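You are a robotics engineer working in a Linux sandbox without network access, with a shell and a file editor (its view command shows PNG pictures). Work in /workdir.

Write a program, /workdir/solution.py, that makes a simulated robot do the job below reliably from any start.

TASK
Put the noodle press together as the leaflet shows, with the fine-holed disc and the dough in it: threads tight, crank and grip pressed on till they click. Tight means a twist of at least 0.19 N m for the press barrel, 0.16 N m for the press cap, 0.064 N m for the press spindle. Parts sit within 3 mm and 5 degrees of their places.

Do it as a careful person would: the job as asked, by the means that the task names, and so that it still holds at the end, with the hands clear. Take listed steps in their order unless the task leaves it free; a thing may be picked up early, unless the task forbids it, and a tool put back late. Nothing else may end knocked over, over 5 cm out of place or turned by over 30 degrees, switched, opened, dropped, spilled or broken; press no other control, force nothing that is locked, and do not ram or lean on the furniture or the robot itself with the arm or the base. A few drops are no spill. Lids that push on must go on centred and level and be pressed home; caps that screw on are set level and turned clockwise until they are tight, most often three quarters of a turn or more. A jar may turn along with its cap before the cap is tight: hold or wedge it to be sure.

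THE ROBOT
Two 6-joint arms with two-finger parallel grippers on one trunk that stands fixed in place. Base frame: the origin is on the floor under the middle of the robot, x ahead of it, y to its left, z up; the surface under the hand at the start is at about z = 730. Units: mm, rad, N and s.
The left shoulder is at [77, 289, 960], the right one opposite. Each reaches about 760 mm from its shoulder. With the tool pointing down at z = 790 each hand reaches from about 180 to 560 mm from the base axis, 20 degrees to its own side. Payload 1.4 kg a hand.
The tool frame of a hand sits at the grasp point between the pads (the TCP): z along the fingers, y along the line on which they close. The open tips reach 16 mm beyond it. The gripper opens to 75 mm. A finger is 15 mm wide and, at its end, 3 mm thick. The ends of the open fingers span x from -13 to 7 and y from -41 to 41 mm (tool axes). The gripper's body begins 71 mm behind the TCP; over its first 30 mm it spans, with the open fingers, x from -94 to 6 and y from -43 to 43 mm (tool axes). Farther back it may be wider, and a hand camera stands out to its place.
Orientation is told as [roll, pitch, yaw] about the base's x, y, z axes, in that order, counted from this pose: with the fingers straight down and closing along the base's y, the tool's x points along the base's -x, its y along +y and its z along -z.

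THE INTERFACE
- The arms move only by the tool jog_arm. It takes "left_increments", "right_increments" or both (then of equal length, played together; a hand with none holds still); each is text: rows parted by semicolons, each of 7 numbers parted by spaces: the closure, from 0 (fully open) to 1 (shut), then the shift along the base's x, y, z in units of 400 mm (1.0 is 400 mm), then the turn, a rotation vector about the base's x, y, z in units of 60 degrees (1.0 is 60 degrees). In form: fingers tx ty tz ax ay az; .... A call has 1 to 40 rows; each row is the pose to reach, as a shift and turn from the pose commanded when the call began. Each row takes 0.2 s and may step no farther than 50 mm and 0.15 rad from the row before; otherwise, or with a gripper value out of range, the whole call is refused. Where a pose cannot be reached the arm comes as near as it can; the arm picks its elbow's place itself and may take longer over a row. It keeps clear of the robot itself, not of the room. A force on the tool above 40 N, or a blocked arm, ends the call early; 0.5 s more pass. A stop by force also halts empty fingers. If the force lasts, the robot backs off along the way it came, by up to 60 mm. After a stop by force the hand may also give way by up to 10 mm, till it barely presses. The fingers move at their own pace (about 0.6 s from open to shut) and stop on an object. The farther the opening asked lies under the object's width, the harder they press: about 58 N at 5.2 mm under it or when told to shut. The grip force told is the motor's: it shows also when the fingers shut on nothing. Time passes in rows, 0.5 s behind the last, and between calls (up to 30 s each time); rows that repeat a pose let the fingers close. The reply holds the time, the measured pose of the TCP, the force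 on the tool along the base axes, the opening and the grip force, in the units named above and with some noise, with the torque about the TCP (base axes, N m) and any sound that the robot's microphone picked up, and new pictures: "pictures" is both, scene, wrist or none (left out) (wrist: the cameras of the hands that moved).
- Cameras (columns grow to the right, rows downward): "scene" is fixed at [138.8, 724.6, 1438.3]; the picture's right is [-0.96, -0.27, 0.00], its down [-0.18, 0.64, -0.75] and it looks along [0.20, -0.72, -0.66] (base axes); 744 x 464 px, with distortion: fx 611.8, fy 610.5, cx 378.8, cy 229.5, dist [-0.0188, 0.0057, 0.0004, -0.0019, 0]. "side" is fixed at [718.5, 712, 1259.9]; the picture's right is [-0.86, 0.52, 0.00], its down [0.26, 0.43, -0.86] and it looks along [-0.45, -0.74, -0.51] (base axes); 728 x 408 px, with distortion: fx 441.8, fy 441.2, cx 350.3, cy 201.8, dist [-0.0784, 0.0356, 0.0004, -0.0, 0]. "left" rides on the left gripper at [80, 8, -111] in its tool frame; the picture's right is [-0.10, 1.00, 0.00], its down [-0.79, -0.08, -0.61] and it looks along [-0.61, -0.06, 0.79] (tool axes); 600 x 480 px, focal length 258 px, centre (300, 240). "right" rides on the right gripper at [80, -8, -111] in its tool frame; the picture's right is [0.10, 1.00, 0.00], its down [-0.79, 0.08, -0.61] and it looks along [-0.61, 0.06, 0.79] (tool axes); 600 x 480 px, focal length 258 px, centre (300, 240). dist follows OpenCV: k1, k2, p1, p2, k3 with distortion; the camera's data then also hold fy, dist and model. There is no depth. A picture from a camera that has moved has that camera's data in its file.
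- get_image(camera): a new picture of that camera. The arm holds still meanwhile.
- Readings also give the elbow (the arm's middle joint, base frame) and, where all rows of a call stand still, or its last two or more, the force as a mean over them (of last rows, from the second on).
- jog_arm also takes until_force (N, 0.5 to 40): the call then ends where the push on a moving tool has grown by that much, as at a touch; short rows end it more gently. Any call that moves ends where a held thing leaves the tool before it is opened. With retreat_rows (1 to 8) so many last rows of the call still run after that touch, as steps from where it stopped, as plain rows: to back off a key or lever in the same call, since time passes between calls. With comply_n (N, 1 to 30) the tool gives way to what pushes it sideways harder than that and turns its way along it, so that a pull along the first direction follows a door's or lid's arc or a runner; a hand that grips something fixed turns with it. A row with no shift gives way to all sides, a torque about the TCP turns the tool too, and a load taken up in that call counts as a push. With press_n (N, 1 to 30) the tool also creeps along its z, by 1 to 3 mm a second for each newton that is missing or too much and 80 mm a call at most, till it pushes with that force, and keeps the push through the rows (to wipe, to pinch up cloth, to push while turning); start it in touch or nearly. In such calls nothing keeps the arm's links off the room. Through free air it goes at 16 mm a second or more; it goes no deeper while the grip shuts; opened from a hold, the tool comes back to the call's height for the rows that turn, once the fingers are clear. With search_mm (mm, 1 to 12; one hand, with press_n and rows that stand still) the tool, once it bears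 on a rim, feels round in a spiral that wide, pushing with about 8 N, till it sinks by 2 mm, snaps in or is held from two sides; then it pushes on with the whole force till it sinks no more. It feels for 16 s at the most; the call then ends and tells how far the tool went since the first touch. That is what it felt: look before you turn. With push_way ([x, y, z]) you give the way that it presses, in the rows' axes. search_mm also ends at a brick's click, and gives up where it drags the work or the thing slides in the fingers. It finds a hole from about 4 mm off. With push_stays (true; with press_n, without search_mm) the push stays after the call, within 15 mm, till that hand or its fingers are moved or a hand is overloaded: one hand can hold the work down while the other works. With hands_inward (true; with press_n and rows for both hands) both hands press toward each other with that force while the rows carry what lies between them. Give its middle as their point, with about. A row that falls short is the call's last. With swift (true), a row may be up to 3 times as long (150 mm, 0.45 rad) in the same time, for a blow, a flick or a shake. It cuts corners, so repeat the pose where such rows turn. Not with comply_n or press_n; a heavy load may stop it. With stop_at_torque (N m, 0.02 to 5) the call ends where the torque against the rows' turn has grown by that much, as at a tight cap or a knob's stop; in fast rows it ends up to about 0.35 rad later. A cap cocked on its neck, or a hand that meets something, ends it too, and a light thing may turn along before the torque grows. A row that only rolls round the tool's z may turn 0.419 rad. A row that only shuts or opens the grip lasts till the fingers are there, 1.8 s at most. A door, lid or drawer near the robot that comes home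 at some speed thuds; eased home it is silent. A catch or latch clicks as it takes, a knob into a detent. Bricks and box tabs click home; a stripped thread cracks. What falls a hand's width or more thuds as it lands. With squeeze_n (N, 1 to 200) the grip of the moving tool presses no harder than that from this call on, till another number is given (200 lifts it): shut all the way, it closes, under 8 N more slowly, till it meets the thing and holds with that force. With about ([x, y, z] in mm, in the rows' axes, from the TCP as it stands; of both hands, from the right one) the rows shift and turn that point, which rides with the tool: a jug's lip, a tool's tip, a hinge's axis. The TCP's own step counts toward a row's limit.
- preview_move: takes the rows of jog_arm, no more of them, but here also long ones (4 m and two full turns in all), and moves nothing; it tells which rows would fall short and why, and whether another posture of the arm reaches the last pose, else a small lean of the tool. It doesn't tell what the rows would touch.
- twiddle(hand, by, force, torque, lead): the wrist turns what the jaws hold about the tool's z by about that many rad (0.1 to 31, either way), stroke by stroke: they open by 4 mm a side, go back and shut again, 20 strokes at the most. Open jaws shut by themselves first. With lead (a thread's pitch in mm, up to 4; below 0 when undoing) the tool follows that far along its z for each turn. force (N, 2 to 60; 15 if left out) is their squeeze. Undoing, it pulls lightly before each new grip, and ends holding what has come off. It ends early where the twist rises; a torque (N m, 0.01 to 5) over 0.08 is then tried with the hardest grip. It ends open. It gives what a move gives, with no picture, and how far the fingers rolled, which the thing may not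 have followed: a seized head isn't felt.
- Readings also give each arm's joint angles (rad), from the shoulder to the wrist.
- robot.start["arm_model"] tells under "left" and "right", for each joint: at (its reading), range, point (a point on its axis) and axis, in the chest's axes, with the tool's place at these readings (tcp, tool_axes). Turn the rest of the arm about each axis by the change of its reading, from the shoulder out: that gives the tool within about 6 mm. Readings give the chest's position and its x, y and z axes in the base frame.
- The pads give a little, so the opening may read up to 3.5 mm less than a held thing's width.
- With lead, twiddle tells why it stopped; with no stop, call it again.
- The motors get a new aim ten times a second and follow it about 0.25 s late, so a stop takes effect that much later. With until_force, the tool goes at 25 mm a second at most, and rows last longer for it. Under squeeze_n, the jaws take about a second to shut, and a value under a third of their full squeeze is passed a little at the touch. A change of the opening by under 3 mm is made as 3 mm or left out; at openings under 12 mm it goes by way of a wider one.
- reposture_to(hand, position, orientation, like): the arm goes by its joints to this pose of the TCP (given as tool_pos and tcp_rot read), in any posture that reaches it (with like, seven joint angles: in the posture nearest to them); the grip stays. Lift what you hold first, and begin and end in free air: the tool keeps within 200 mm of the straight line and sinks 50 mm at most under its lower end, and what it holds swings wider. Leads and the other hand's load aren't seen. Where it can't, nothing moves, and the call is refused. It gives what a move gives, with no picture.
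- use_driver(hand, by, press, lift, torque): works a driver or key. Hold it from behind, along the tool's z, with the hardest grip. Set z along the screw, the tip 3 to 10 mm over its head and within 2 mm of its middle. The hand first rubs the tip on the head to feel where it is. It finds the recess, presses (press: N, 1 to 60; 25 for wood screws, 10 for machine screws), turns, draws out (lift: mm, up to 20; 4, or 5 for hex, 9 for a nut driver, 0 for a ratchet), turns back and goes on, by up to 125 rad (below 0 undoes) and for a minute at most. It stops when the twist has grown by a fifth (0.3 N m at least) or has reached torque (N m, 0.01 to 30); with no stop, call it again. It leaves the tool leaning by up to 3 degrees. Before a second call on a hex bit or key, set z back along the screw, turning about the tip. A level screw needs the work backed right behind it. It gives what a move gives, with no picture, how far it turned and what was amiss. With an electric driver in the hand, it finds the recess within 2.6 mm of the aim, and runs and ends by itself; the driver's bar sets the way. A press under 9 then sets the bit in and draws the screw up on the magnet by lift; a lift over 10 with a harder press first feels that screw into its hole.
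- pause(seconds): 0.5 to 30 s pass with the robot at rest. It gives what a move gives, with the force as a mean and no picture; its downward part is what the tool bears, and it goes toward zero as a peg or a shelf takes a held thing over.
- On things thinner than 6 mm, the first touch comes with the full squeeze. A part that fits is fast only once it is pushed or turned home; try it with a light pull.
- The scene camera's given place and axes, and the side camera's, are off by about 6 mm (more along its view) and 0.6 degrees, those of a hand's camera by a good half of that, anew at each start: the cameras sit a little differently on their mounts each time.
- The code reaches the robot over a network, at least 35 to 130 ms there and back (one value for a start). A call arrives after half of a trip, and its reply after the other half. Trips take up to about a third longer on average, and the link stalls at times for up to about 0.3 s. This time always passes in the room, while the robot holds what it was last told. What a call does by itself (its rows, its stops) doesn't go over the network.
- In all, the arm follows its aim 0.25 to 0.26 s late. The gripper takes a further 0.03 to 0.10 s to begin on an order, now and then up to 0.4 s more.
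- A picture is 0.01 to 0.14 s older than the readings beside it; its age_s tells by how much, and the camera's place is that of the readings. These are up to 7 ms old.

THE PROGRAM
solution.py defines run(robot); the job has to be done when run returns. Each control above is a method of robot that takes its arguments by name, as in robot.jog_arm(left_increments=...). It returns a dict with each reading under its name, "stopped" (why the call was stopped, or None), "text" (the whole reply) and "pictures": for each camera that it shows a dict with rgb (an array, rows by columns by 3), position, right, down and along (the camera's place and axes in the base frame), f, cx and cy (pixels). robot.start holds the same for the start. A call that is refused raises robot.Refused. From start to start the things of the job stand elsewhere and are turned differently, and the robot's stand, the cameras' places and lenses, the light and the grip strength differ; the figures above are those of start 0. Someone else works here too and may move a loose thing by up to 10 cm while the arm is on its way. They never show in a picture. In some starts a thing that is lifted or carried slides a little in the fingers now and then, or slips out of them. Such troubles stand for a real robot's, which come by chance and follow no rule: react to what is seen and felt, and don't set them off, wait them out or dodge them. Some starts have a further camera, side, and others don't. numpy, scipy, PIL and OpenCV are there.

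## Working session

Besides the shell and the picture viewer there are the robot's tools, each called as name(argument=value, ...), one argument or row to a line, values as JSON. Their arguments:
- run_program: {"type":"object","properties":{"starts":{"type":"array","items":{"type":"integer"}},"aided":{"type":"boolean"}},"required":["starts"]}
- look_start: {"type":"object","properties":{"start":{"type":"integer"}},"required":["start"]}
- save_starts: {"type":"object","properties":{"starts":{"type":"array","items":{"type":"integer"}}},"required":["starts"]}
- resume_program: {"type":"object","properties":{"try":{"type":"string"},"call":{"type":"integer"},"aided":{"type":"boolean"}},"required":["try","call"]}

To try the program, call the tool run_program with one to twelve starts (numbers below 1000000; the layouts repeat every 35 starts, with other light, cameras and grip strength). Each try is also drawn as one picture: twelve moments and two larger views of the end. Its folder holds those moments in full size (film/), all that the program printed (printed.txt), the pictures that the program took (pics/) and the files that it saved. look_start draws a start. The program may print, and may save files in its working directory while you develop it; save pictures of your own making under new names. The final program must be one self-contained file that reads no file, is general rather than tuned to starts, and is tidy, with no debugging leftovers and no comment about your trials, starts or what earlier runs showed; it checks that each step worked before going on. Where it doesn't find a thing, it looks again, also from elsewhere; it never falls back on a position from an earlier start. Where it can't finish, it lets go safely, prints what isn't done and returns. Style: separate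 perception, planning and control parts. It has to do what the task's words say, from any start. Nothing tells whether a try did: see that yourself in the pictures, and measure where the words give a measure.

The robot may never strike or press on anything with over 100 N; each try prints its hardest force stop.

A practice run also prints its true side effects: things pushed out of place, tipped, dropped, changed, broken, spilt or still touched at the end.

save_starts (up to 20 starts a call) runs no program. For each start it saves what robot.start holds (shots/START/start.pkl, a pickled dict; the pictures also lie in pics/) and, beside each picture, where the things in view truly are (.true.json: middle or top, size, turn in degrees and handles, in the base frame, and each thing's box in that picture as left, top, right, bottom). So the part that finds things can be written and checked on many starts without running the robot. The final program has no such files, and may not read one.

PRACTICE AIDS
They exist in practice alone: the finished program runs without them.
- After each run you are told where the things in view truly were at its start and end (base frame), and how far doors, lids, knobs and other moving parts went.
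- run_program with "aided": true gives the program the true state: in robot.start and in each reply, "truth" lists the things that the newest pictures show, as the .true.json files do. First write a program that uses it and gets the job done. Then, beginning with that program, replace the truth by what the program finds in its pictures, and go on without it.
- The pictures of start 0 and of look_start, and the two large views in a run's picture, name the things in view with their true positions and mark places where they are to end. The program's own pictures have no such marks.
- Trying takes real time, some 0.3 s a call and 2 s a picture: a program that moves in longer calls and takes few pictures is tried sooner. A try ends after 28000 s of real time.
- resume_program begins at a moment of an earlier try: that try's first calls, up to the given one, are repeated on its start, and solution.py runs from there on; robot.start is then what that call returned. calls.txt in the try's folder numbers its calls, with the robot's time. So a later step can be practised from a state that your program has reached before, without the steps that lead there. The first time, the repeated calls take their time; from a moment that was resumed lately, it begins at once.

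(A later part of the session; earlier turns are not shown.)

```bash
cd /workdir && cat src/70_job.py src/64_fitter.py
```

```text
# =============================================================================
# The job
# =============================================================================

class Job:
    """Goes through the leaflet's steps, and looks round anew whenever one of them goes wrong."""

    ATTEMPTS = 6

    def __init__(self, robot):
        calibration = Calibration(robot.start)
        self.room = Room(calibration)
        self.grasps = GraspPlanner(self.room)
        self.sites = SitePlanner(self.room, self.grasps)
        self.mover = Mover(robot, calibration, self.room, self.grasps)
        self.scout = Scout(self.mover, calibration)
        self.fitter = Fitter(self.mover, self.scout, self.sites)
        self.steps, self.site = list(STEPS), None

    def run(self):
        try:
            self.find_things(self.steps, shots=self.scout.first_survey())
            self.carry_on()
            print("The noodle press is put together.")
        except Exception as trouble:
            print("Giving up: %s. Not done: %s." % (trouble, ", ".join(step.name for step in self.steps) or "nothing"))
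            self.tidy_up()

    def carry_on(self):
        while self.steps:
            self.insist(self.steps[0])
            self.steps.pop(0)
        self.mover.park(*SIDES)

    def tidy_up(self):
        try:
            self.mover.free_hands()
        except Exception as trouble:
            print("While letting go:", trouble)

    def find_things(self, steps, maybe=None, shots=None):
        """Finds the press and the parts for these steps; the one named maybe need not be found."""
        names = ["ring"] + [step.name for step in steps]
        for _ in range(3):
            missing = [name for name in self.scout.take_stock(shots or self.scout.survey(), names) if name != maybe]
            if not missing:
                return
            shots = None
        raise Trouble("the %s is nowhere to be seen" % " and the ".join(missing))

    def insist(self, step):
        for attempt in range(self.ATTEMPTS):
            try:
                if attempt:
                    self.recover(step)
                return self.do(step)
            except Exception as trouble:
                print("Trouble with the %s: %s." % (step.name, trouble))
        raise Trouble("the %s could not be put on" % step.name)

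    def recover(self, step):
        """Frees the hands and looks round. If the step's part lies nowhere else, it is taken to be on the press."""
        fitter, things, name = self.fitter, self.room.things, step.name
        self.mover.free_hands()
        self.site = None
        if name in fitter.places and fitter.bears(step):
            return self.find_things(self.steps[1:])
        self.find_things(self.steps, name)
        if name in things and np.linalg.norm((things[name].middle - fitter.ring.pose[:3, 3])[:2]) > 20:
            fitter.note(name, None)
        else:
            things.pop(name, None)
            guess = at_height(places_for(step, fitter.places)[0], step.entry if step.thread else step.seat)
            fitter.note(name, fitter.places.get(name, guess))

    def do(self, step):
        if step.name not in self.fitter.places:
            self.prepare(step)
            self.fitter.set_on(step)
        elif step.thread or step.clicks:
            self.clear_round_press()
        self.fitter.secure(step)

    def prepare(self, step):
        """Makes room for the work and, as long as it is bare, brings the ring to where the step can be done."""
        ring = self.fitter.ring
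        if "barrel" in self.fitter.places:
            return self.clear_round_press()
        self.site = self.clear_site() if self.site is None else self.site
        where = self.sites.spot_for_disc(self.site) if step.name == "disc" else self.site
        distance, angle = gap(where, ring.pose)
        if distance > 14 or angle > 0.14:
            self.mover.shift("ring", [self.grasps.stand("ring", where)])

    def clear_site(self):
        """Clears the best site that can be cleared, and returns it."""
        for site, in_the_way in self.sites.sites(STEPS[1:])[:5]:
            with suppress(NoWay):
                for name in in_the_way:
                    self.mover.shift(name, self.sites.stands_aside(name, site))
                return site
        raise Trouble("there is no room for the work")

    def clear_round_press(self):
        """Moves the loose parts out of the press's work space, as far as that can be done."""
        site = self.fitter.ring.pose
        for name in self.sites.intruders(site):
            if name in LOOSE:
                with suppress(NoWay):
                    self.mover.shift(name, self.sites.stands_aside(name, site))


def run(robot):
    Job(robot).run()
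# =============================================================================
# Control: fitting parts to the press
# =============================================================================

class Fitter:
    """Sets parts on the press, screws or presses them home, and checks them."""

    HOVER = 3.0

    def __init__(self, mover, scout, sites):
        self.mover, self.scout, self.sites = mover, scout, sites
        self.room, self.hands = mover.room, mover.hands
        self.places, self.clicked = {}, set()

    @property
    def ring(self):
        return self.room.things["ring"]

    def note(self, name, where):
        """Records where a part is on the press (in the ring's frame), or with None that it is not on it."""
        self.places = {other: at for other, at in {**self.places, name: where}.items() if at is not None}
        self.ring.shape = press_shape(self.places)

    def without(self, name):
        """The press without one of its parts."""
        return Thing(press_shape({other: where for other, where in self.places.items() if other != name}), self.ring.pose)

    # ---- setting on

    def set_on(self, step):
        """Brings the step's part into the press's mouth, as the other hand's camera looks on from the side."""
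        self.ring.pose = at_height(self.ring.pose, BOARD_TOP)
        ends = self.sites.end_stands(step, self.ring.pose, self.places)
        hand, transfer = self.mover.fetch(step.name, ends)
        plan = self.sites.hovering(step, transfer, ends, hand.opening, hand.cargo)
        if plan is None:
            raise Trouble("the %s sits so askew in the fingers that its place is out of reach" % step.name)
        home, side = inverse(self.ring.pose) @ plan[0], other_side(hand.side)
        self.mover.travel(hand, plan[1])
        self.scout.look_at(*step.scene(plan[0]), [side], WATCH_DIP, swing_way(hand.pose))
        watch = Watch(hand.cargo, self.ring, step.mouth)
        for twist in (0, 0, -0.07, 0.07):
            self._align(step, hand, watch, home @ pose(rotation=turn(twist * Z)))
            if self._enter(step, hand, watch, home):
                break
            self.mover.draw_off(hand, shifted(hand.pose, (step.mouth + 20 - self._height(hand)) * Z))
        else:
            raise Trouble("the %s does not go in" % step.name)
        self.mover.give_way(side)
        self._leave(step, hand, home)
        self.mover.park(hand.side, side)

    def _height(self, hand):
        """How high the cargo's underside is over the ring's."""
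        return (inverse(self.ring.pose) @ hand.pose @ hand.cargo.pose)[2, 3]

    def _tool_for(self, hand, home, height):
        """The tool's pose that has the cargo at a height over its home."""
        where = self.ring.pose @ at_height(home, height)
        if PARTS[hand.cargo.name].round:
            where = unspun(where, hand.pose @ hand.cargo.pose)
        return where @ inverse(hand.cargo.pose)

    def _offset(self, step, hand, watch, home, anew=False):
        """The cargo's pose from the press's mouth, as both hands' cameras show it."""
        for wide in (True,) if anew else (False, True):
            if watch.update(hand.shot(), self.hands[other_side(hand.side)].shot(), wide):
                return inverse(self.ring.pose @ at_height(home, step.mouth)) @ hand.pose @ hand.cargo.pose
        raise Trouble("the %s or the press is not to be seen" % step.name)

    def _align(self, step, hand, watch, home):
        """Brings the cargo, and the fingertips if they are lower, to hover just over the mouth."""
        for attempt in range(8):
            off = self._offset(step, hand, watch, home, attempt == 0)
            tips = place(inverse(hand.cargo.pose), np.vstack(finger_pieces(hand.opening)[:2]))
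            hover, aside = self.HOVER - min(tips[:, 2].min(), 0), np.hypot(*off[:2, 3])
            if aside < 0.7 + 0.12 * attempt and abs(off[2, 3] - hover - 0.5) < 2.5:
                return
            hand.settle(self._tool_for(hand, home, step.mouth + hover + 2.5 * (attempt == 0)), hand.cargo.pose[:3, 3])
            self.mover.check(hand)
        if aside > 2.5:
            raise Trouble("the %s cannot be brought over its place" % step.name)

    def _enter(self, step, hand, watch, home):
        """Lets the cargo down a little way, and tells whether it is in the mouth."""
        depth = min(step.mouth - step.entry, 6)
        if depth <= 0:
            return True
        self.mover.move(hand, shifted(hand.pose, (step.mouth - depth - 4 - self._height(hand)) * Z), 3.5, touch=True, rest=2)
        off = self._offset(step, hand, watch, home)
        return off[2, 3] < -0.45 * depth and np.hypot(*off[:2, 3]) < 3

    def _leave(self, step, hand, home):
        """Does what the hand can do for a part in the mouth, and lets it go."""
        if step.entry < step.mouth - 8 and not step.clicks:
            self.mover.move(hand, self._tool_for(hand, home, step.entry), 5, touch=True)
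        self.note(step.name, at_height(home, step.entry if step.thread else step.seat))
        hand.cargo = None
        if step.clicks:
            self._press_home(step, hand)
        self.mover.let_go(hand, hand.hold.width + PARTS[step.name].leeway)

    def _press_home(self, step, hand):
        """Pushes the gripped part down, harder and harder, till it clicks; off the axis, the handle is held."""
        foot = place(inverse(hand.pose), self._foot(step)[None])
        holder = self._grip_press(HOLDER, HANDLE) if step.name == "grip" else None
        anchor, start = hand.q, place(hand.pose, foot)[0]
        for force in np.arange(6, 31, 3):
            now = place(hand.pose, foot)[0]
            anchor = anchor + 0.6 * (hand.chain.ik(shifted(hand.pose, (start - now) * [1, 1, 0])) - hand.joints)
            sunk = hand.chain.ik(shifted(hand.pose, (start - now)[2] * Z)) - hand.joints
            done = hand.push(anchor - sunk, -force * Z, now)["stopped"] or step.name in self.clicked
            if hand.heard_click:
                self.clicked.add(step.name)
            if done:
                break
        hand.relax()
        if holder:
            self.mover.let_go(holder)

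    # ---- making fast

    def secure(self, step):
        """Makes the step's part fast, and checks that it sits in its place."""
        if step.thread:
            self.screw(step)
        if step.clicks and step.name not in self.clicked:
            self.press_again(step)
        if step.name == "grip":
            self.tighten_up()
        if self.seated(step):
            return
        if step.name == "disc":
            self.sweep_in()
        if not self.seated(step):
            raise Trouble("the %s does not sit in its place" % step.name)

    def press_again(self, step):
        """Takes a new hold of a part that is on the press but has not clicked, and presses it home."""
        self.mover.park(HOLDER)
        hand = self._grip_press(TURNER, PARTS[step.name], self.places[step.name])
        self._press_home(step, hand)
        self.mover.let_go(hand)
        if step.name not in self.clicked:
            raise Trouble("the %s does not click" % step.name)

    def sweep_in(self):
        """Closes the fingertips just over the ring's rim, from several sides, to sweep in a disc that lies on it."""
        self.ring.pose = at_height(self.ring.pose, BOARD_TOP)
        for side, hold, grasp in self.sites.rim_holds():
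            hand = self.hands[side]
            self.mover.park(other_side(side))
            self.mover.approach(hand, "ring", RIM, hold, grasp)
            start = hand.pose
            for rise in np.arange(1.5, 12, 1.5):
                hand.set_jaws(50.5, RIM.squeeze)
                if hand.opening < 57:
                    break
                hand.set_jaws(70)
                self.mover.move(hand, shifted(start, rise * Z), 1.0)
            self.mover.let_go(hand)

    def _grip_press(self, side, part, frame=np.eye(4)):
        """Grips the press where it stands, by one of a part's holds, whose frame is given in the ring's."""
        hand, before = self.hands[side], self.ring.pose
        for _ in range(3):
            self.ring.pose = at_height(self.ring.pose, BOARD_TOP)
            score, hold, grasp = self.sites.press_hold(side, part, frame, self.hands[other_side(side)].posture)
            if np.isfinite(score):
                with suppress(Moved):
                    self.mover.grip(hand, "ring", part, hold, grasp)
                    self.ring.pose = self.ring.pose if side == TURNER else before
                    return hand
        raise Trouble("the %s hand cannot take hold of the press" % side)

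    def tighten_up(self):
        """Twists the crank's hub, and with it all threads, for pressing on the crank may have eased the spindle."""
        self.mover.park(TURNER)
        holder = self._grip_press(HOLDER, HANDLE)
        hand = self._grip_press(TURNER, PARTS["crank"], self.places["crank"])
        start = hand.pose
        tight = self._wring(hand, max(step.thread.proof for step in STEPS if step.thread), 1.6)
        moved = turn((heading(hand.pose[:3, 1]) - heading(start[:3, 1]) + 0.02) * Z)
        for name in ("spindle", "crank", "grip"):
            self.note(name, pose(rotation=moved) @ self.places[name])
        self.mover.let_go(hand)
        self.mover.let_go(holder)
        if not tight:
            raise Trouble("the spindle does not become tight again")

    def screw(self, step):
        """Turns the step's part, stroke by stroke, till it is tight; the other hand holds the handle."""
        thread, hand = step.thread, self.hands[TURNER]
        self.mover.park(TURNER)
        holder = self._grip_press(HOLDER, HANDLE)
        first, last = self.sites.stroke(thread.hold, self._foot(step), holder.posture)

        def tool(yaw):
            return pose(self._foot(step)) @ thread.hold.grasps(np.array([yaw]))[0]

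        def yaw_now():
            return (first + last) / 2 + wrap(heading(-hand.pose[:3, 0]) - (first + last) / 2)

        self.mover.travel(hand, withdrawn(tool(first), thread.clear), FULL_OPENING)
        self._follow_press(hand.shot(), 24)
        self.mover.move(hand, withdrawn(tool(first), thread.clear), 8)
        hand.hold, left = thread.hold, 2 * np.pi * (2 + 1.5 * (step.entry - step.seat) / thread.pitch)
        while left > 0:
            self._follow_press(hand.shot())
            self.mover.move(hand, tool(first), 10)
            if hand.hindered and first - last > 1:
                first -= 0.25
                continue
            hand.set_jaws(0, thread.squeeze, 1)
            if abs(hand.opening + 1 - thread.hold.width) > 3:
                raise Trouble("the jaws closed to %.0f mm on the %s" % (hand.opening, step.name))
            sink = min(thread.pitch * (first - last) / (2 * np.pi), self.places[step.name][2, 3] - step.seat)
            reply = hand.swing(self._foot(step), last - yaw_now(), sink, touch=True, rest=1, stop_at_torque=1.15 * thread.twist)
            left -= first - yaw_now()
            if hand.hindered:
                last = min(last + 0.25, first - 0.8)
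            stopped = reply["stopped"] or ""
            if "torque" in stopped:
                if self._wring(hand, thread.proof, min(yaw_now() - last, 0.4)):
                    break
            elif stopped and "left the tool" not in stopped:
                self.mover.check(hand)
            hand.set_jaws(FULL_OPENING if "left the tool" in stopped else thread.hold.jaws)
            self.note(step.name, shifted(self.places[step.name], -sink * (first - yaw_now()) / (first - last) * Z))
            hand.follow(hand.chain.ik(np.array([tool(yaw) for yaw in np.linspace(yaw_now(), first, 16)])), swift=True)
            if hand.reply["stopped"]:
                self.mover.check(hand)
            first = min(first, yaw_now() - 0.2) if hand.hindered else first
        else:
            raise Trouble("the %s does not become tight" % step.name)
        self.note(step.name, at_height(self.places[step.name], step.seat))
        if step.name == "spindle":
            hand.set_jaws(thread.hold.jaws + 16)
            self._read_square(step, hand, [tool(yaw) for yaw in np.linspace(first, last, 5)[1:-1]])
        self.mover.let_go(hand)
        self.mover.let_go(holder)

    def _foot(self, step):
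        """The middle of the underside of the step's part, which is on the press."""
        return (self.ring.pose @ self.places[step.name])[:3, 3]

    def _follow_press(self, shot, reach=10):
        """Finds anew where the press stands, from above."""
        top = self.ring.shape.corners[:, 2].max()
        belief = find_press(Thing(self.ring.shape, at_height(self.ring.pose, BOARD_TOP)), shot, top, reach=reach)
        if belief.match < 0.5:
            raise Trouble("the press is not to be seen")
        self.ring.pose = levelled(belief.pose, top)

    def _read_square(self, step, hand, tools):
        """Notes how the square on the spindle's head stands, as it looks from these poses of the open hand."""
        turns = []
        for tool in tools:
            hand.follow(self.room.steps(hand.side, [hand.joints, hand.chain.ik(tool)]))
            self.mover.check(hand)
            shot = hand.shot()
            self._follow_press(shot)
            turns.append(np.exp(4j * square_heading(pose(self._foot(step)), shot)[0]))
        turns = np.array(turns)
        agreeing = turns[np.abs(np.angle(turns / turns.sum())) <= max(0.3, np.median(np.abs(np.angle(turns / turns.sum()))))]
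        self.note(step.name, upright(step.seat * Z, np.angle(agreeing.sum()) / 4 - heading(self.ring.pose[:3, 0])))

    def _wring(self, hand, proof, angle):
        """Grips hard and turns in short steps, by an angle at most. Tells whether the twist grew to proof."""
        hand.set_jaws(0)
        for _ in range(int(angle / 0.055)):
            hand.swing(self.ring.pose[:3, 3], -0.055, touch=True, rest=2)
            self.mover.check(hand)
            if hand.torque[2] > proof:
                return True
        return False

    # ---- checking

    def seated(self, step):
        """Whether the step's part is seen in its place; for the dough, which is lost in the dark barrel, whether it is gone in."""
        if step.name == "dough":
            return self.inspect(step, step.entry, 15) is None
        off = self.inspect(step, self.places[step.name][2, 3], 10)
        return off is not None and np.abs(off[:3, 3]).max() < 3.5 and angle_between(off[:3, 2], Z) < np.radians(5)

    def bears(self, step):
        """Whether the step's part is plainly seen on the press, at whatever height."""
        with suppress(Trouble):
            return step.name != "dough" and self.inspect(step, (step.entry + step.seat) / 2, 15) is not None
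        return False

    def inspect(self, step, height, reach):
        """Looks from two sides for the step's part within reach of a height. Returns its pose from its home, or None."""
        home, below = at_height(self.places[step.name], step.seat), self.without(step.name)
        top = step.seat + SHAPES[step.name].corners[:, 2].max()
        inside = step.name in ("disc", "dough", "piston")
        size = 0 if inside else min(top / 2, 60)
        point = (self.ring.pose @ at_height(home, top - size))[:3, 3]
        self.mover.park(HOLDER)
        shots = [self.scout.look_at(point, size + 25, [TURNER], 1.25 if inside else 0.8)]
        self.mover.park(TURNER)
        shots.append(self.scout.look_at(point, size + 25, SIDES, 1.0 if inside else 0.45, point - shots[0].camera[:3, 3]))
        whole = find_press(self.ring, shots[0], top)
        register(shots[1], Thing(whole.shape, whole.pose), 24)
        press = press_belief(Thing(below.shape, whole.pose), top, 2)
        part = Belief(SHAPES[step.name], whole.pose @ at_height(home, height), [1.2, 1.2, 4, 0.04, 0.04, 0.2 if step.name == "crank" else 0.01])
        scan_shape(part, shots, np.outer(np.arange(-reach, reach + 0.1), [0, 0, 1, 0, 0, 0]), [(press.shape, press.pose)])
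        fit_shapes([part, press], shots, (5, 3, 2), shakes=[0, 1.5])
        if press.match < 0.5:
            raise Trouble("the press is not where it was")
        self.ring.pose = levelled(press.pose, top)
        if part.match < step.likeness:
            return None
        found = inverse(press.pose) @ part.pose
        self.note(step.name, upright(at_height(home, found[2, 3])[:3, 3], heading(found[:3, 0])))
        return inverse(home) @ found
```

```bash
cd /workdir && cat src/60_mover.py src/62_scout.py src/50_hand.py
```

```text
# =============================================================================
# Control: moving through the room, taking parts up and setting them down
# =============================================================================

class Trouble(Exception):
    """Something did not go as planned."""


class NoWay(Trouble):
    """No hand can take a part where it should go."""


class Moved(Trouble):
    """A thing was found a little way off its place, so that the hand needs a new plan."""


@dataclass
class Cargo(Thing):
    """A part in a hand (its pose is in the tool's frame), the grasp by which it was taken, and how it lay."""

    name: str
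    grasp: np.ndarray
    origin: Thing


class Mover:
    """Moves the hands through the room, and parts with them."""

    def __init__(self, robot, calibration, room, planner):
        self.room, self.planner = room, planner
        self.hands = {side: Hand(robot, side, calibration) for side in SIDES}

    def check(self, hand):
        """Raises Trouble if the hand's last move did not come to its end."""
        stopped = hand.reply["stopped"] or ("out of reach" if hand.fell_short else "")
        if hand.cargo and ("left the tool" in stopped or hand.opening < hand.hold.width - PARTS[hand.cargo.name].give - 6):
            stopped = "the %s slipped out" % hand.cargo.name
            self.room.put(hand.cargo.name, hand.cargo.origin)
            hand.cargo = None
        if stopped:
            raise Trouble("the %s hand was stopped (%s)" % (hand.side, stopped))

    def move(self, hand, tool, speed, **options):
        """Takes the hand straight to a pose nearby."""
        path = hand.line(tool, speed)
        if hand.chain.room(path).min() < 0:
            raise Trouble("the %s hand cannot go straight on" % hand.side)
        hand.follow(path, **options)
        self.check(hand)

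    def way_to(self, hand, tool, opening=None):
        """Joint angles on a free way to a pose, or None; an empty hand is to take the opening meanwhile."""
        self.room.postures = {side: each.posture for side, each in self.hands.items()}
        if opening is not None:
            self.room.postures[hand.side].opening = max(opening, hand.opening)
        return self.room.route(hand.side, hand.chain.ik(tool))

    def travel(self, hand, tool, opening=None, path=None):
        """Takes the hand to a pose on a free way."""
        path = self.way_to(hand, tool, opening) if path is None else path
        if path is None:
            raise Trouble("there is no free way for the %s hand" % hand.side)
        hand.follow(path, None if opening is None else 1 - opening / FULL_OPENING)
        self.check(hand)

    def draw_off(self, hand, tool):
        """Takes the hand straight toward a pose, as far as the arm can go."""
        path = hand.line(tool, 8)
        path = path[np.cumprod(hand.chain.room(path) > 0.04) > 0]
        if len(path) and hand.follow(path)["stopped"]:
            self.check(hand)

    def give_way(self, side):
        """Parks a hand if there is a free way, and tells whether it is parked."""
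        hand = self.hands[side]
        tool = hand.chain.fk(self.planner.parked[side].q)
        if gap(hand.pose, tool)[0] < 20:
            return True
        path = self.way_to(hand, tool)
        if path is not None:
            self.travel(hand, tool, path=path)
        return path is not None

    def park(self, *sides):
        """Parks hands, in an order in which they get past each other."""
        for side in [side for side in sides if not self.give_way(side)]:
            if not self.give_way(side):
                raise Trouble("there is no free way back for the %s hand" % side)

    def approach(self, hand, name, part, hold, grasp):
        """Brings the open hand round a part, after a last look at it."""
        thing = self.room.things[name]
        expected, middle = thing.pose, thing.middle
        self.travel(hand, withdrawn(expected @ grasp, self.planner.STAND_OFF), hold.jaws)
        belief = refit(thing, [hand.shot()])
        if belief.match < 0.5:
            raise Trouble("the %s is not where it was" % name)
        thing.pose = belief.pose
        if np.linalg.norm(thing.middle - middle) > 16:
            raise Moved("the %s has moved" % name)
        tool = (unspun(thing.pose, expected) if part.round else thing.pose) @ grasp
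        if np.linalg.norm(thing.middle - middle) > 5:
            self.move(hand, withdrawn(tool, self.planner.STAND_OFF), 8)
        self.move(hand, withdrawn(tool, 22), 15)
        hand.hold = hold
        self.move(hand, shifted(tool, -hold.dig * Z), 6, touch=hold.dig > 0)

    def grip(self, hand, name, part, hold, grasp):
        self.approach(hand, name, part, hold, grasp)
        hand.set_jaws(hold.width - part.give if part.give else 0, part.squeeze, 6)
        if not -4.4 - part.give < hand.opening - hold.width < 2 or hand.pinch < 1.2:
            raise Trouble("the jaws closed to %.0f mm on the %s" % (hand.opening, name))

    def pick(self, name, transfer):
        hand, part = self.hands[transfer.side], PARTS[name]
        self.grip(hand, name, part, transfer.hold, transfer.grasp)
        held, shape = inverse(hand.pose) @ self.room.things[name].pose, SHAPES[name]
        held[1, 3] -= (held @ transfer.grasp)[1, 3]
        if part.give:
            shape = shape.squashed(held[1, :3], (hand.opening + 0.5) / transfer.hold.width)
        hand.cargo = Cargo(shape, held, name, transfer.grasp, self.room.take(name))
        self.move(hand, shifted(hand.pose, part.rise * Z), 8)
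        self.look_in_hand(hand)
        return hand

    @staticmethod
    def look_in_hand(hand):
        """Finds how the cargo sits in the fingers."""
        hand.cargo.pose = inverse(hand.pose) @ refit_held(hand.pose, hand.cargo, hand.shot()).pose

    def let_go(self, hand, opening=None):
        """Opens the hand and draws it away."""
        hand.set_jaws(opening or hand.hold.jaws)
        hand.hold = hand.cargo = None
        self.draw_off(hand, withdrawn(hand.pose, self.planner.STAND_OFF))

    def set_down(self, hand, thing, release):
        """Sets the hand's cargo down to lie as thing; release is the tool's pose there if nothing has slid."""
        cargo = hand.cargo
        self.travel(hand, shifted(release @ inverse(cargo.pose @ cargo.grasp), PARTS[cargo.name].rise * Z))
        self.look_in_hand(hand)
        self.move(hand, shifted(release @ inverse(cargo.pose @ cargo.grasp), -3 * Z), 5, touch=True)
        self.room.put(cargo.name, thing)
        self.let_go(hand)

    def fetch(self, name, ends):
        """Takes a part up so that it can go to one of the end stands, if need be after setting it down anew."""
        for _ in range(6):
            transfers = self.planner.transfers(name, ends) or self.planner.transfers(name, ends, tuple(self.room.things))
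            if not transfers:
                raise NoWay("no hand can bring the %s to its place" % name)
            self.park(other_side(transfers[0].side))
            try:
                hand = self.pick(name, transfers[0])
            except Moved:
                continue
            if len(transfers) == 1:
                return hand, transfers[0]
            self.set_down(hand, Thing(SHAPES[name], transfers[0].goal), transfers[0].release)
        raise Trouble("the %s does not come to lie well" % name)

    def shift(self, name, ends):
        """Moves a part to one of the end stands."""
        hand, transfer = self.fetch(name, ends)
        self.set_down(hand, Thing(hand.cargo.origin.shape, transfer.goal), transfer.release)

    def put_back(self, hand):
        """Lifts the cargo clear of everything and lays it where it was taken from."""
        cargo, things = hand.cargo, self.room.things
        points = place(hand.pose @ cargo.pose, cargo.shape.corners)
        lifts = [lift for lift in (15, 40, 65) if all(self.room.from_thing(thing, points + lift * Z, 0.0) > 8 for thing in things.values())]
        self.draw_off(hand, shifted(hand.pose, min(lifts, default=65) * Z))
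        self.set_down(hand, cargo.origin, cargo.origin.pose @ cargo.grasp)

    def free_hands(self):
        """Lets go of what the hands grip, puts back what they carry, and parks them."""
        for hand in sorted(self.hands.values(), key=lambda hand: hand.cargo is not None):
            hand.relax()
            try:
                if hand.cargo:
                    self.put_back(hand)
                else:
                    if hand.hold:
                        self.let_go(hand)
                    self.give_way(hand.side)
            except Trouble as trouble:
                print("While freeing the hands: %s." % trouble)
            if hand.hold:
                self.let_go(hand)
        self.park(*SIDES)
# =============================================================================
# Control: looking round
# =============================================================================

class Scout:
    """Takes the hand cameras to where they show things, and keeps the room's list of things true."""

    def __init__(self, mover, calibration):
        self.mover, self.calibration, self.room = mover, calibration, mover.room

    def first_survey(self):
        """Takes pictures all over the workplace and calibrates the arms by them."""
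        def glide(hand, q):
            hand.follow(self.room.steps(hand.side, [hand.joints, q], 36))
            self.mover.check(hand)

        calibration, hands, parked = self.calibration, self.mover.hands, self.mover.planner.parked
        glide(hands["left"], parked["left"].q)
        for side in SIDES[::-1]:
            for tool in survey_poses(hands[side].chain, side):
                glide(hands[side], hands[side].chain.ik(tool))
                calibration.add(hands[side].shot())
            glide(hands[side], parked[side].q)
            calibration.measure_fingers(side)
        calibration.guess_board()
        agreeing = calibration.solve((60, 40, 25, 15, 8, 5, 3, 2, 2))
        if min(agreeing.values()) < 100:
            raise Trouble("the board is not to be seen")
        calibration.shift_ranges()
        shots, calibration.shots = calibration.shots, []
        return shots

    def survey(self):
        """Takes pictures all over the workplace, each time from somewhat other places."""
        shots, room = [], self.room
        for side in SIDES:
            hand = self.mover.hands[side]
            for tool in survey_poses(hand.chain, side):
                tools = nudged(tool, room.random.normal(0, [20, 20, 15, 0.06, 0.06, 0.12], (20, 6)))
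                q = hand.chain.ik(tools)
                good = (room.clearance(side, Posture(q), others=self.mover.hands[other_side(side)].posture) > 2 * room.WIDE) & (strain(q) < 9)
                if good.any():
                    self.mover.travel(hand, tools[good.argmax()], FULL_OPENING)
                    shots.append(hand.shot())
            self.mover.park(side)
        return shots

    def take_stock(self, shots, names):
        """Finds the named parts in shots and enters them in the room. Returns the names not found."""
        things = self.room.things
        bare = "barrel" in names
        names = [name for name in names if name not in things or not still_there(things[name], shots)]
        if not names:
            return []
        spares = ["spare disc %d" % k for k in range(3) if "disc" in names]
        wanted = ["press" if name == "ring" and not bare else name for name in names] + ["disc"] * len(spares[1:])
        known = [things[name] for name in things if name.removesuffix("'s support") not in names + spares]
        sightings = find_parts(self.calibration.board_pose, shots, wanted, known)
        discs = [sighting for sighting in sightings if sighting.name == "disc"]
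        holes = [max(hole_count(disc.pose, shot) for shot in nearest_shots(disc, shots, 2)) for disc in discs]
        found = dict(zip(spares, discs))
        if max(holes, default=0) >= 18:
            found["disc"] = found.pop(spares[np.argmax(holes)])
        for name in things.keys() & set(spares + names) - {"ring"}:
            self.room.take(name) if name in names else things.pop(name)
        for sighting in sightings:
            if sighting.name == "barrel" and knurl_lead(sighting.pose, nearest_shots(sighting, shots, 4)) < 0:
                sighting.pose = end_for_end(sighting)
            if sighting.name == "dough" and sighting.pose[2, 2] < 0:
                sighting.pose = end_for_end(sighting)
            if sighting.name in ("ring", "press"):
                found["ring"] = Thing(things.get("ring", sighting).shape, sighting.pose)
            elif sighting.name != "disc":
                found[sighting.name] = sighting
        for name, thing in found.items():
            self.room.put(name, thing)
        return [name for name in names if name not in found]

    def look_at(self, point, size, sides, dip, across=None):
        """A near picture of what lies within size of a point, by one of these hands; the other one stays where it is."""
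        hands = self.mover.hands
        for _, side, tool in viewpoints(self.room, point, size, {side: hands[other_side(side)].posture for side in sides}, dip, across):
            path = self.mover.way_to(hands[side], tool, FULL_OPENING)
            if path is not None:
                self.mover.travel(hands[side], tool, FULL_OPENING, path)
                return hands[side].shot()
        raise Trouble("no hand can look at %s" % np.rint(point))
# =============================================================================
# Control: moving one hand
# =============================================================================

class Hand:
    """An arm with its gripper and camera, moved in terms of where the tool truly is.

    Friction makes each joint rest a dead band behind its command; lead is how far the command is ahead
    of the joint, and play the way that the joint moved last.
    """

    DEAD_BAND = np.array([5, 15.5, 9.5, 12, 7.5, 8.5]) * 1e-3
    STIFFNESS = np.array([75, 75, 75, 20, 20, 20.0])
    IDLE, RUN_UP = 7e-4, 0.018
    ROW_SHIFT, ROW_TURN, MOST_ROWS = 45.0, 0.14, 40

    def __init__(self, robot, side, calibration):
        self.robot, self.side, self.calibration = robot, side, calibration
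        self.chain = calibration.chains[side]
        self.lead, self.play = np.zeros(6), np.zeros(6)
        self.closure, self.hold, self.cargo, self.fell_short = 0.0, None, None, False
        self.read(robot.start)

    def read(self, reply):
        self.reply, self.fell_short = reply, False
        self.q = np.array(reply[self.side + "_joint angles"])[Chain.MOVING]
        finer = self.chain.ik(read_pose(reply, self.side))
        if np.all(np.abs(finer - self.q) < 0.01):
            self.q = (self.q + finer) / 2
        self.opening, self.pinch = reply[self.side + "_grip_width"], reply[self.side + "_gripper_force"]
        self.force = np.array(reply[self.side + "_ft_force"])
        self.torque = np.array(reply[self.side + "_wrist_torque"])

    @property
    def joints(self):
        return self.q + self.calibration.bend(self.side, self.q, self.play)

    @property
    def pose(self):
        return self.chain.fk(self.joints)

    @property
    def posture(self):
        return Posture(self.joints, self.opening, self.cargo)

    @property
    def hindered(self):
        """Whether some row of the last move was out of reach."""
        return "out of reach" in self.reply["text"]

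    @property
    def heard_click(self):
        """Whether the microphone picked up a catch during the last move."""
        sounds = self.reply["text"].partition("heard:")[2]
        return "snap" in sounds or "click" in sounds

    def shot(self):
        picture = self.robot.get_image(camera=self.side)["pictures"][self.side]
        shot = Shot(self.side, picture, self.q, self.play, self.opening)
        shot.mask_hand(self.calibration.mount(self.side))
        self.calibration.locate(shot)
        shot.mask_platform()
        return shot

    def jog(self, commands, closure=None, **options):
        """Sends commanded poses (as the motors read them), one a row."""
        self.closure = self.closure if closure is None else closure
        start = self.chain.fk(self.q + self.lead)
        rows = np.c_[np.full(len(commands), self.closure), (commands[:, :3, 3] - start[:3, 3]) / 400,
                     turn_vector(commands[:, :3, :3] @ start[:3, :3].T) / np.radians(60)]
        text = ";".join(" ".join("%.6f" % value for value in row) for row in rows)
        reply = self.robot.jog_arm(**{self.side + "_increments": text, "pictures": "none", **options})
        self.read(reply)
        return reply

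    def stay(self, rows, closure=None, **options):
        """Rows that stand still, for the fingers or for pressing."""
        return self.jog(np.tile(self.chain.fk(self.q + self.lead), (rows, 1, 1)), closure, **options)

    def follow(self, path, closure=None, rest=0, touch=False, **options):
        """Goes through true joint angles, one a row. Returns the last reply; early, if it was stopped.

        With touch, what the joints fall short by counts as pressing on something and not as sag.
        """
        path = list(path)
        limits = np.array([self.ROW_SHIFT, self.ROW_TURN]) * (3 if options.get("swift") else 1)
        while True:
            true, q, lead, play, run = self.joints, self.q, self.lead, self.play, np.zeros(6)
            commands = [self.chain.fk(q + lead)]
            while path and len(commands) < self.MOST_ROWS - 6 - rest:
                target = path.pop(0)
                moving = np.abs(target - true) > self.IDLE
                way = np.where(moving, np.sign(target - true), play)
                run = np.where(way == play, run, 0) + moving * np.abs(target - true)
                true, play = np.where(moving, target, true), way
                q = np.where(moving, true - self.calibration.bend(self.side, true, play), q)
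                lead = np.where(moving, play * self.DEAD_BAND, lead)
                command = self.chain.fk(q + lead)
                count = int(max(np.divide(gap(commands[-1], command), limits))) + 1
                commands += list(blend(commands[-1], command, np.arange(1, count + 1) / count))
            extra = {} if not path else {"pictures": "none"}
            reply = self.jog(np.array(commands[1:] + commands[-1:] * (0 if path else rest)), closure, **{**options, **extra})
            self.play, self.lead = play, lead + q - self.q
            if not touch:
                self.lead = np.where(run > 0.008, lead, np.clip(self.lead, -1.4 * self.DEAD_BAND, 1.4 * self.DEAD_BAND))
            self.fell_short = self.hindered and max(np.divide(gap(self.pose, self.chain.fk(true)), (14, 0.08))) > 1
            if reply["stopped"] or self.fell_short:
                self.lead = np.zeros(6)
                return reply
            if not path:
                return reply

    def line(self, target, speed=30.0, start=None):
        """Joint angles on the straight way to a pose, speed mm apart at most."""
        start = self.pose if start is None else start
        distance, angle = gap(start, target)
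        count = int(max(distance, 300 * angle) / speed) + 1
        return self.chain.ik(blend(start, target, np.arange(1, count + 1) / count))

    def move(self, target, speed=30.0, **options):
        return self.follow(self.line(target, speed), **options)

    def settle(self, target, point=np.zeros(3), within=0.6, tries=3):
        """Brings a point of the tool's frame exactly to where the target pose has it, from above.

        Small steps stick and slip, so every joint takes a short run-up each time.
        """
        goal = self.chain.ik(target)
        travel = goal - self.chain.ik(shifted(target, 9 * Z))
        way = np.where(travel < 0, -1.0, 1.0)
        run = way * np.maximum(np.abs(travel), self.RUN_UP)
        for attempt in range(tries):
            self.follow([(self.joints + goal - run) / 2] * (gap(self.pose, target)[0] > 15) + [goal - run] * 2
                        + [goal - run * share for share in (2 / 3, 1 / 3, 0)])
            miss = (place(self.pose, point[None]) - place(target, point[None]))[0]
            if self.reply["stopped"] or (np.hypot(miss[0], miss[1]) < within * (1 + 0.1 * attempt) and abs(miss[2]) < 3 * within):
                break

    def set_jaws(self, opening, squeeze=200.0, rows=2):
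        return self.stay(rows, 1 - opening / FULL_OPENING, squeeze_n=squeeze)

    def swing(self, centre, angle, sink=0.0, stride=0.2, **options):
        """Turns the tool by an angle about the upright line through centre, and lowers it meanwhile."""
        start = self.pose
        shares = np.linspace(0, 1, int(abs(angle) / stride) + 2)
        tools = np.array([shifted(turned(start, share * angle * Z, centre), -share * sink * Z) for share in shares])
        return self.follow(self.chain.ik(tools), swift=True, **options)

    def push(self, anchor, force, point):
        """Lets the arm, whose motors would rest at anchor, bear on what it touches with a force at a point."""
        torques = self.chain.torques(self.joints, force, point)
        command = anchor + torques / self.STIFFNESS + np.clip(torques / 0.3, -1, 1) * self.DEAD_BAND
        start = self.q + self.lead
        count = int(np.abs(command - start).max() / 0.03) + 2
        reply = self.jog(self.chain.fk(np.vstack([np.linspace(start, command, count + 1)[1:], command])))
        self.lead = np.zeros(6) if reply["stopped"] else command - self.q
        return reply

    def relax(self):
        """Commands the joints to where they are, so that the arm bears on nothing."""
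        return self.push(self.q, np.zeros(3), np.zeros(3))
```

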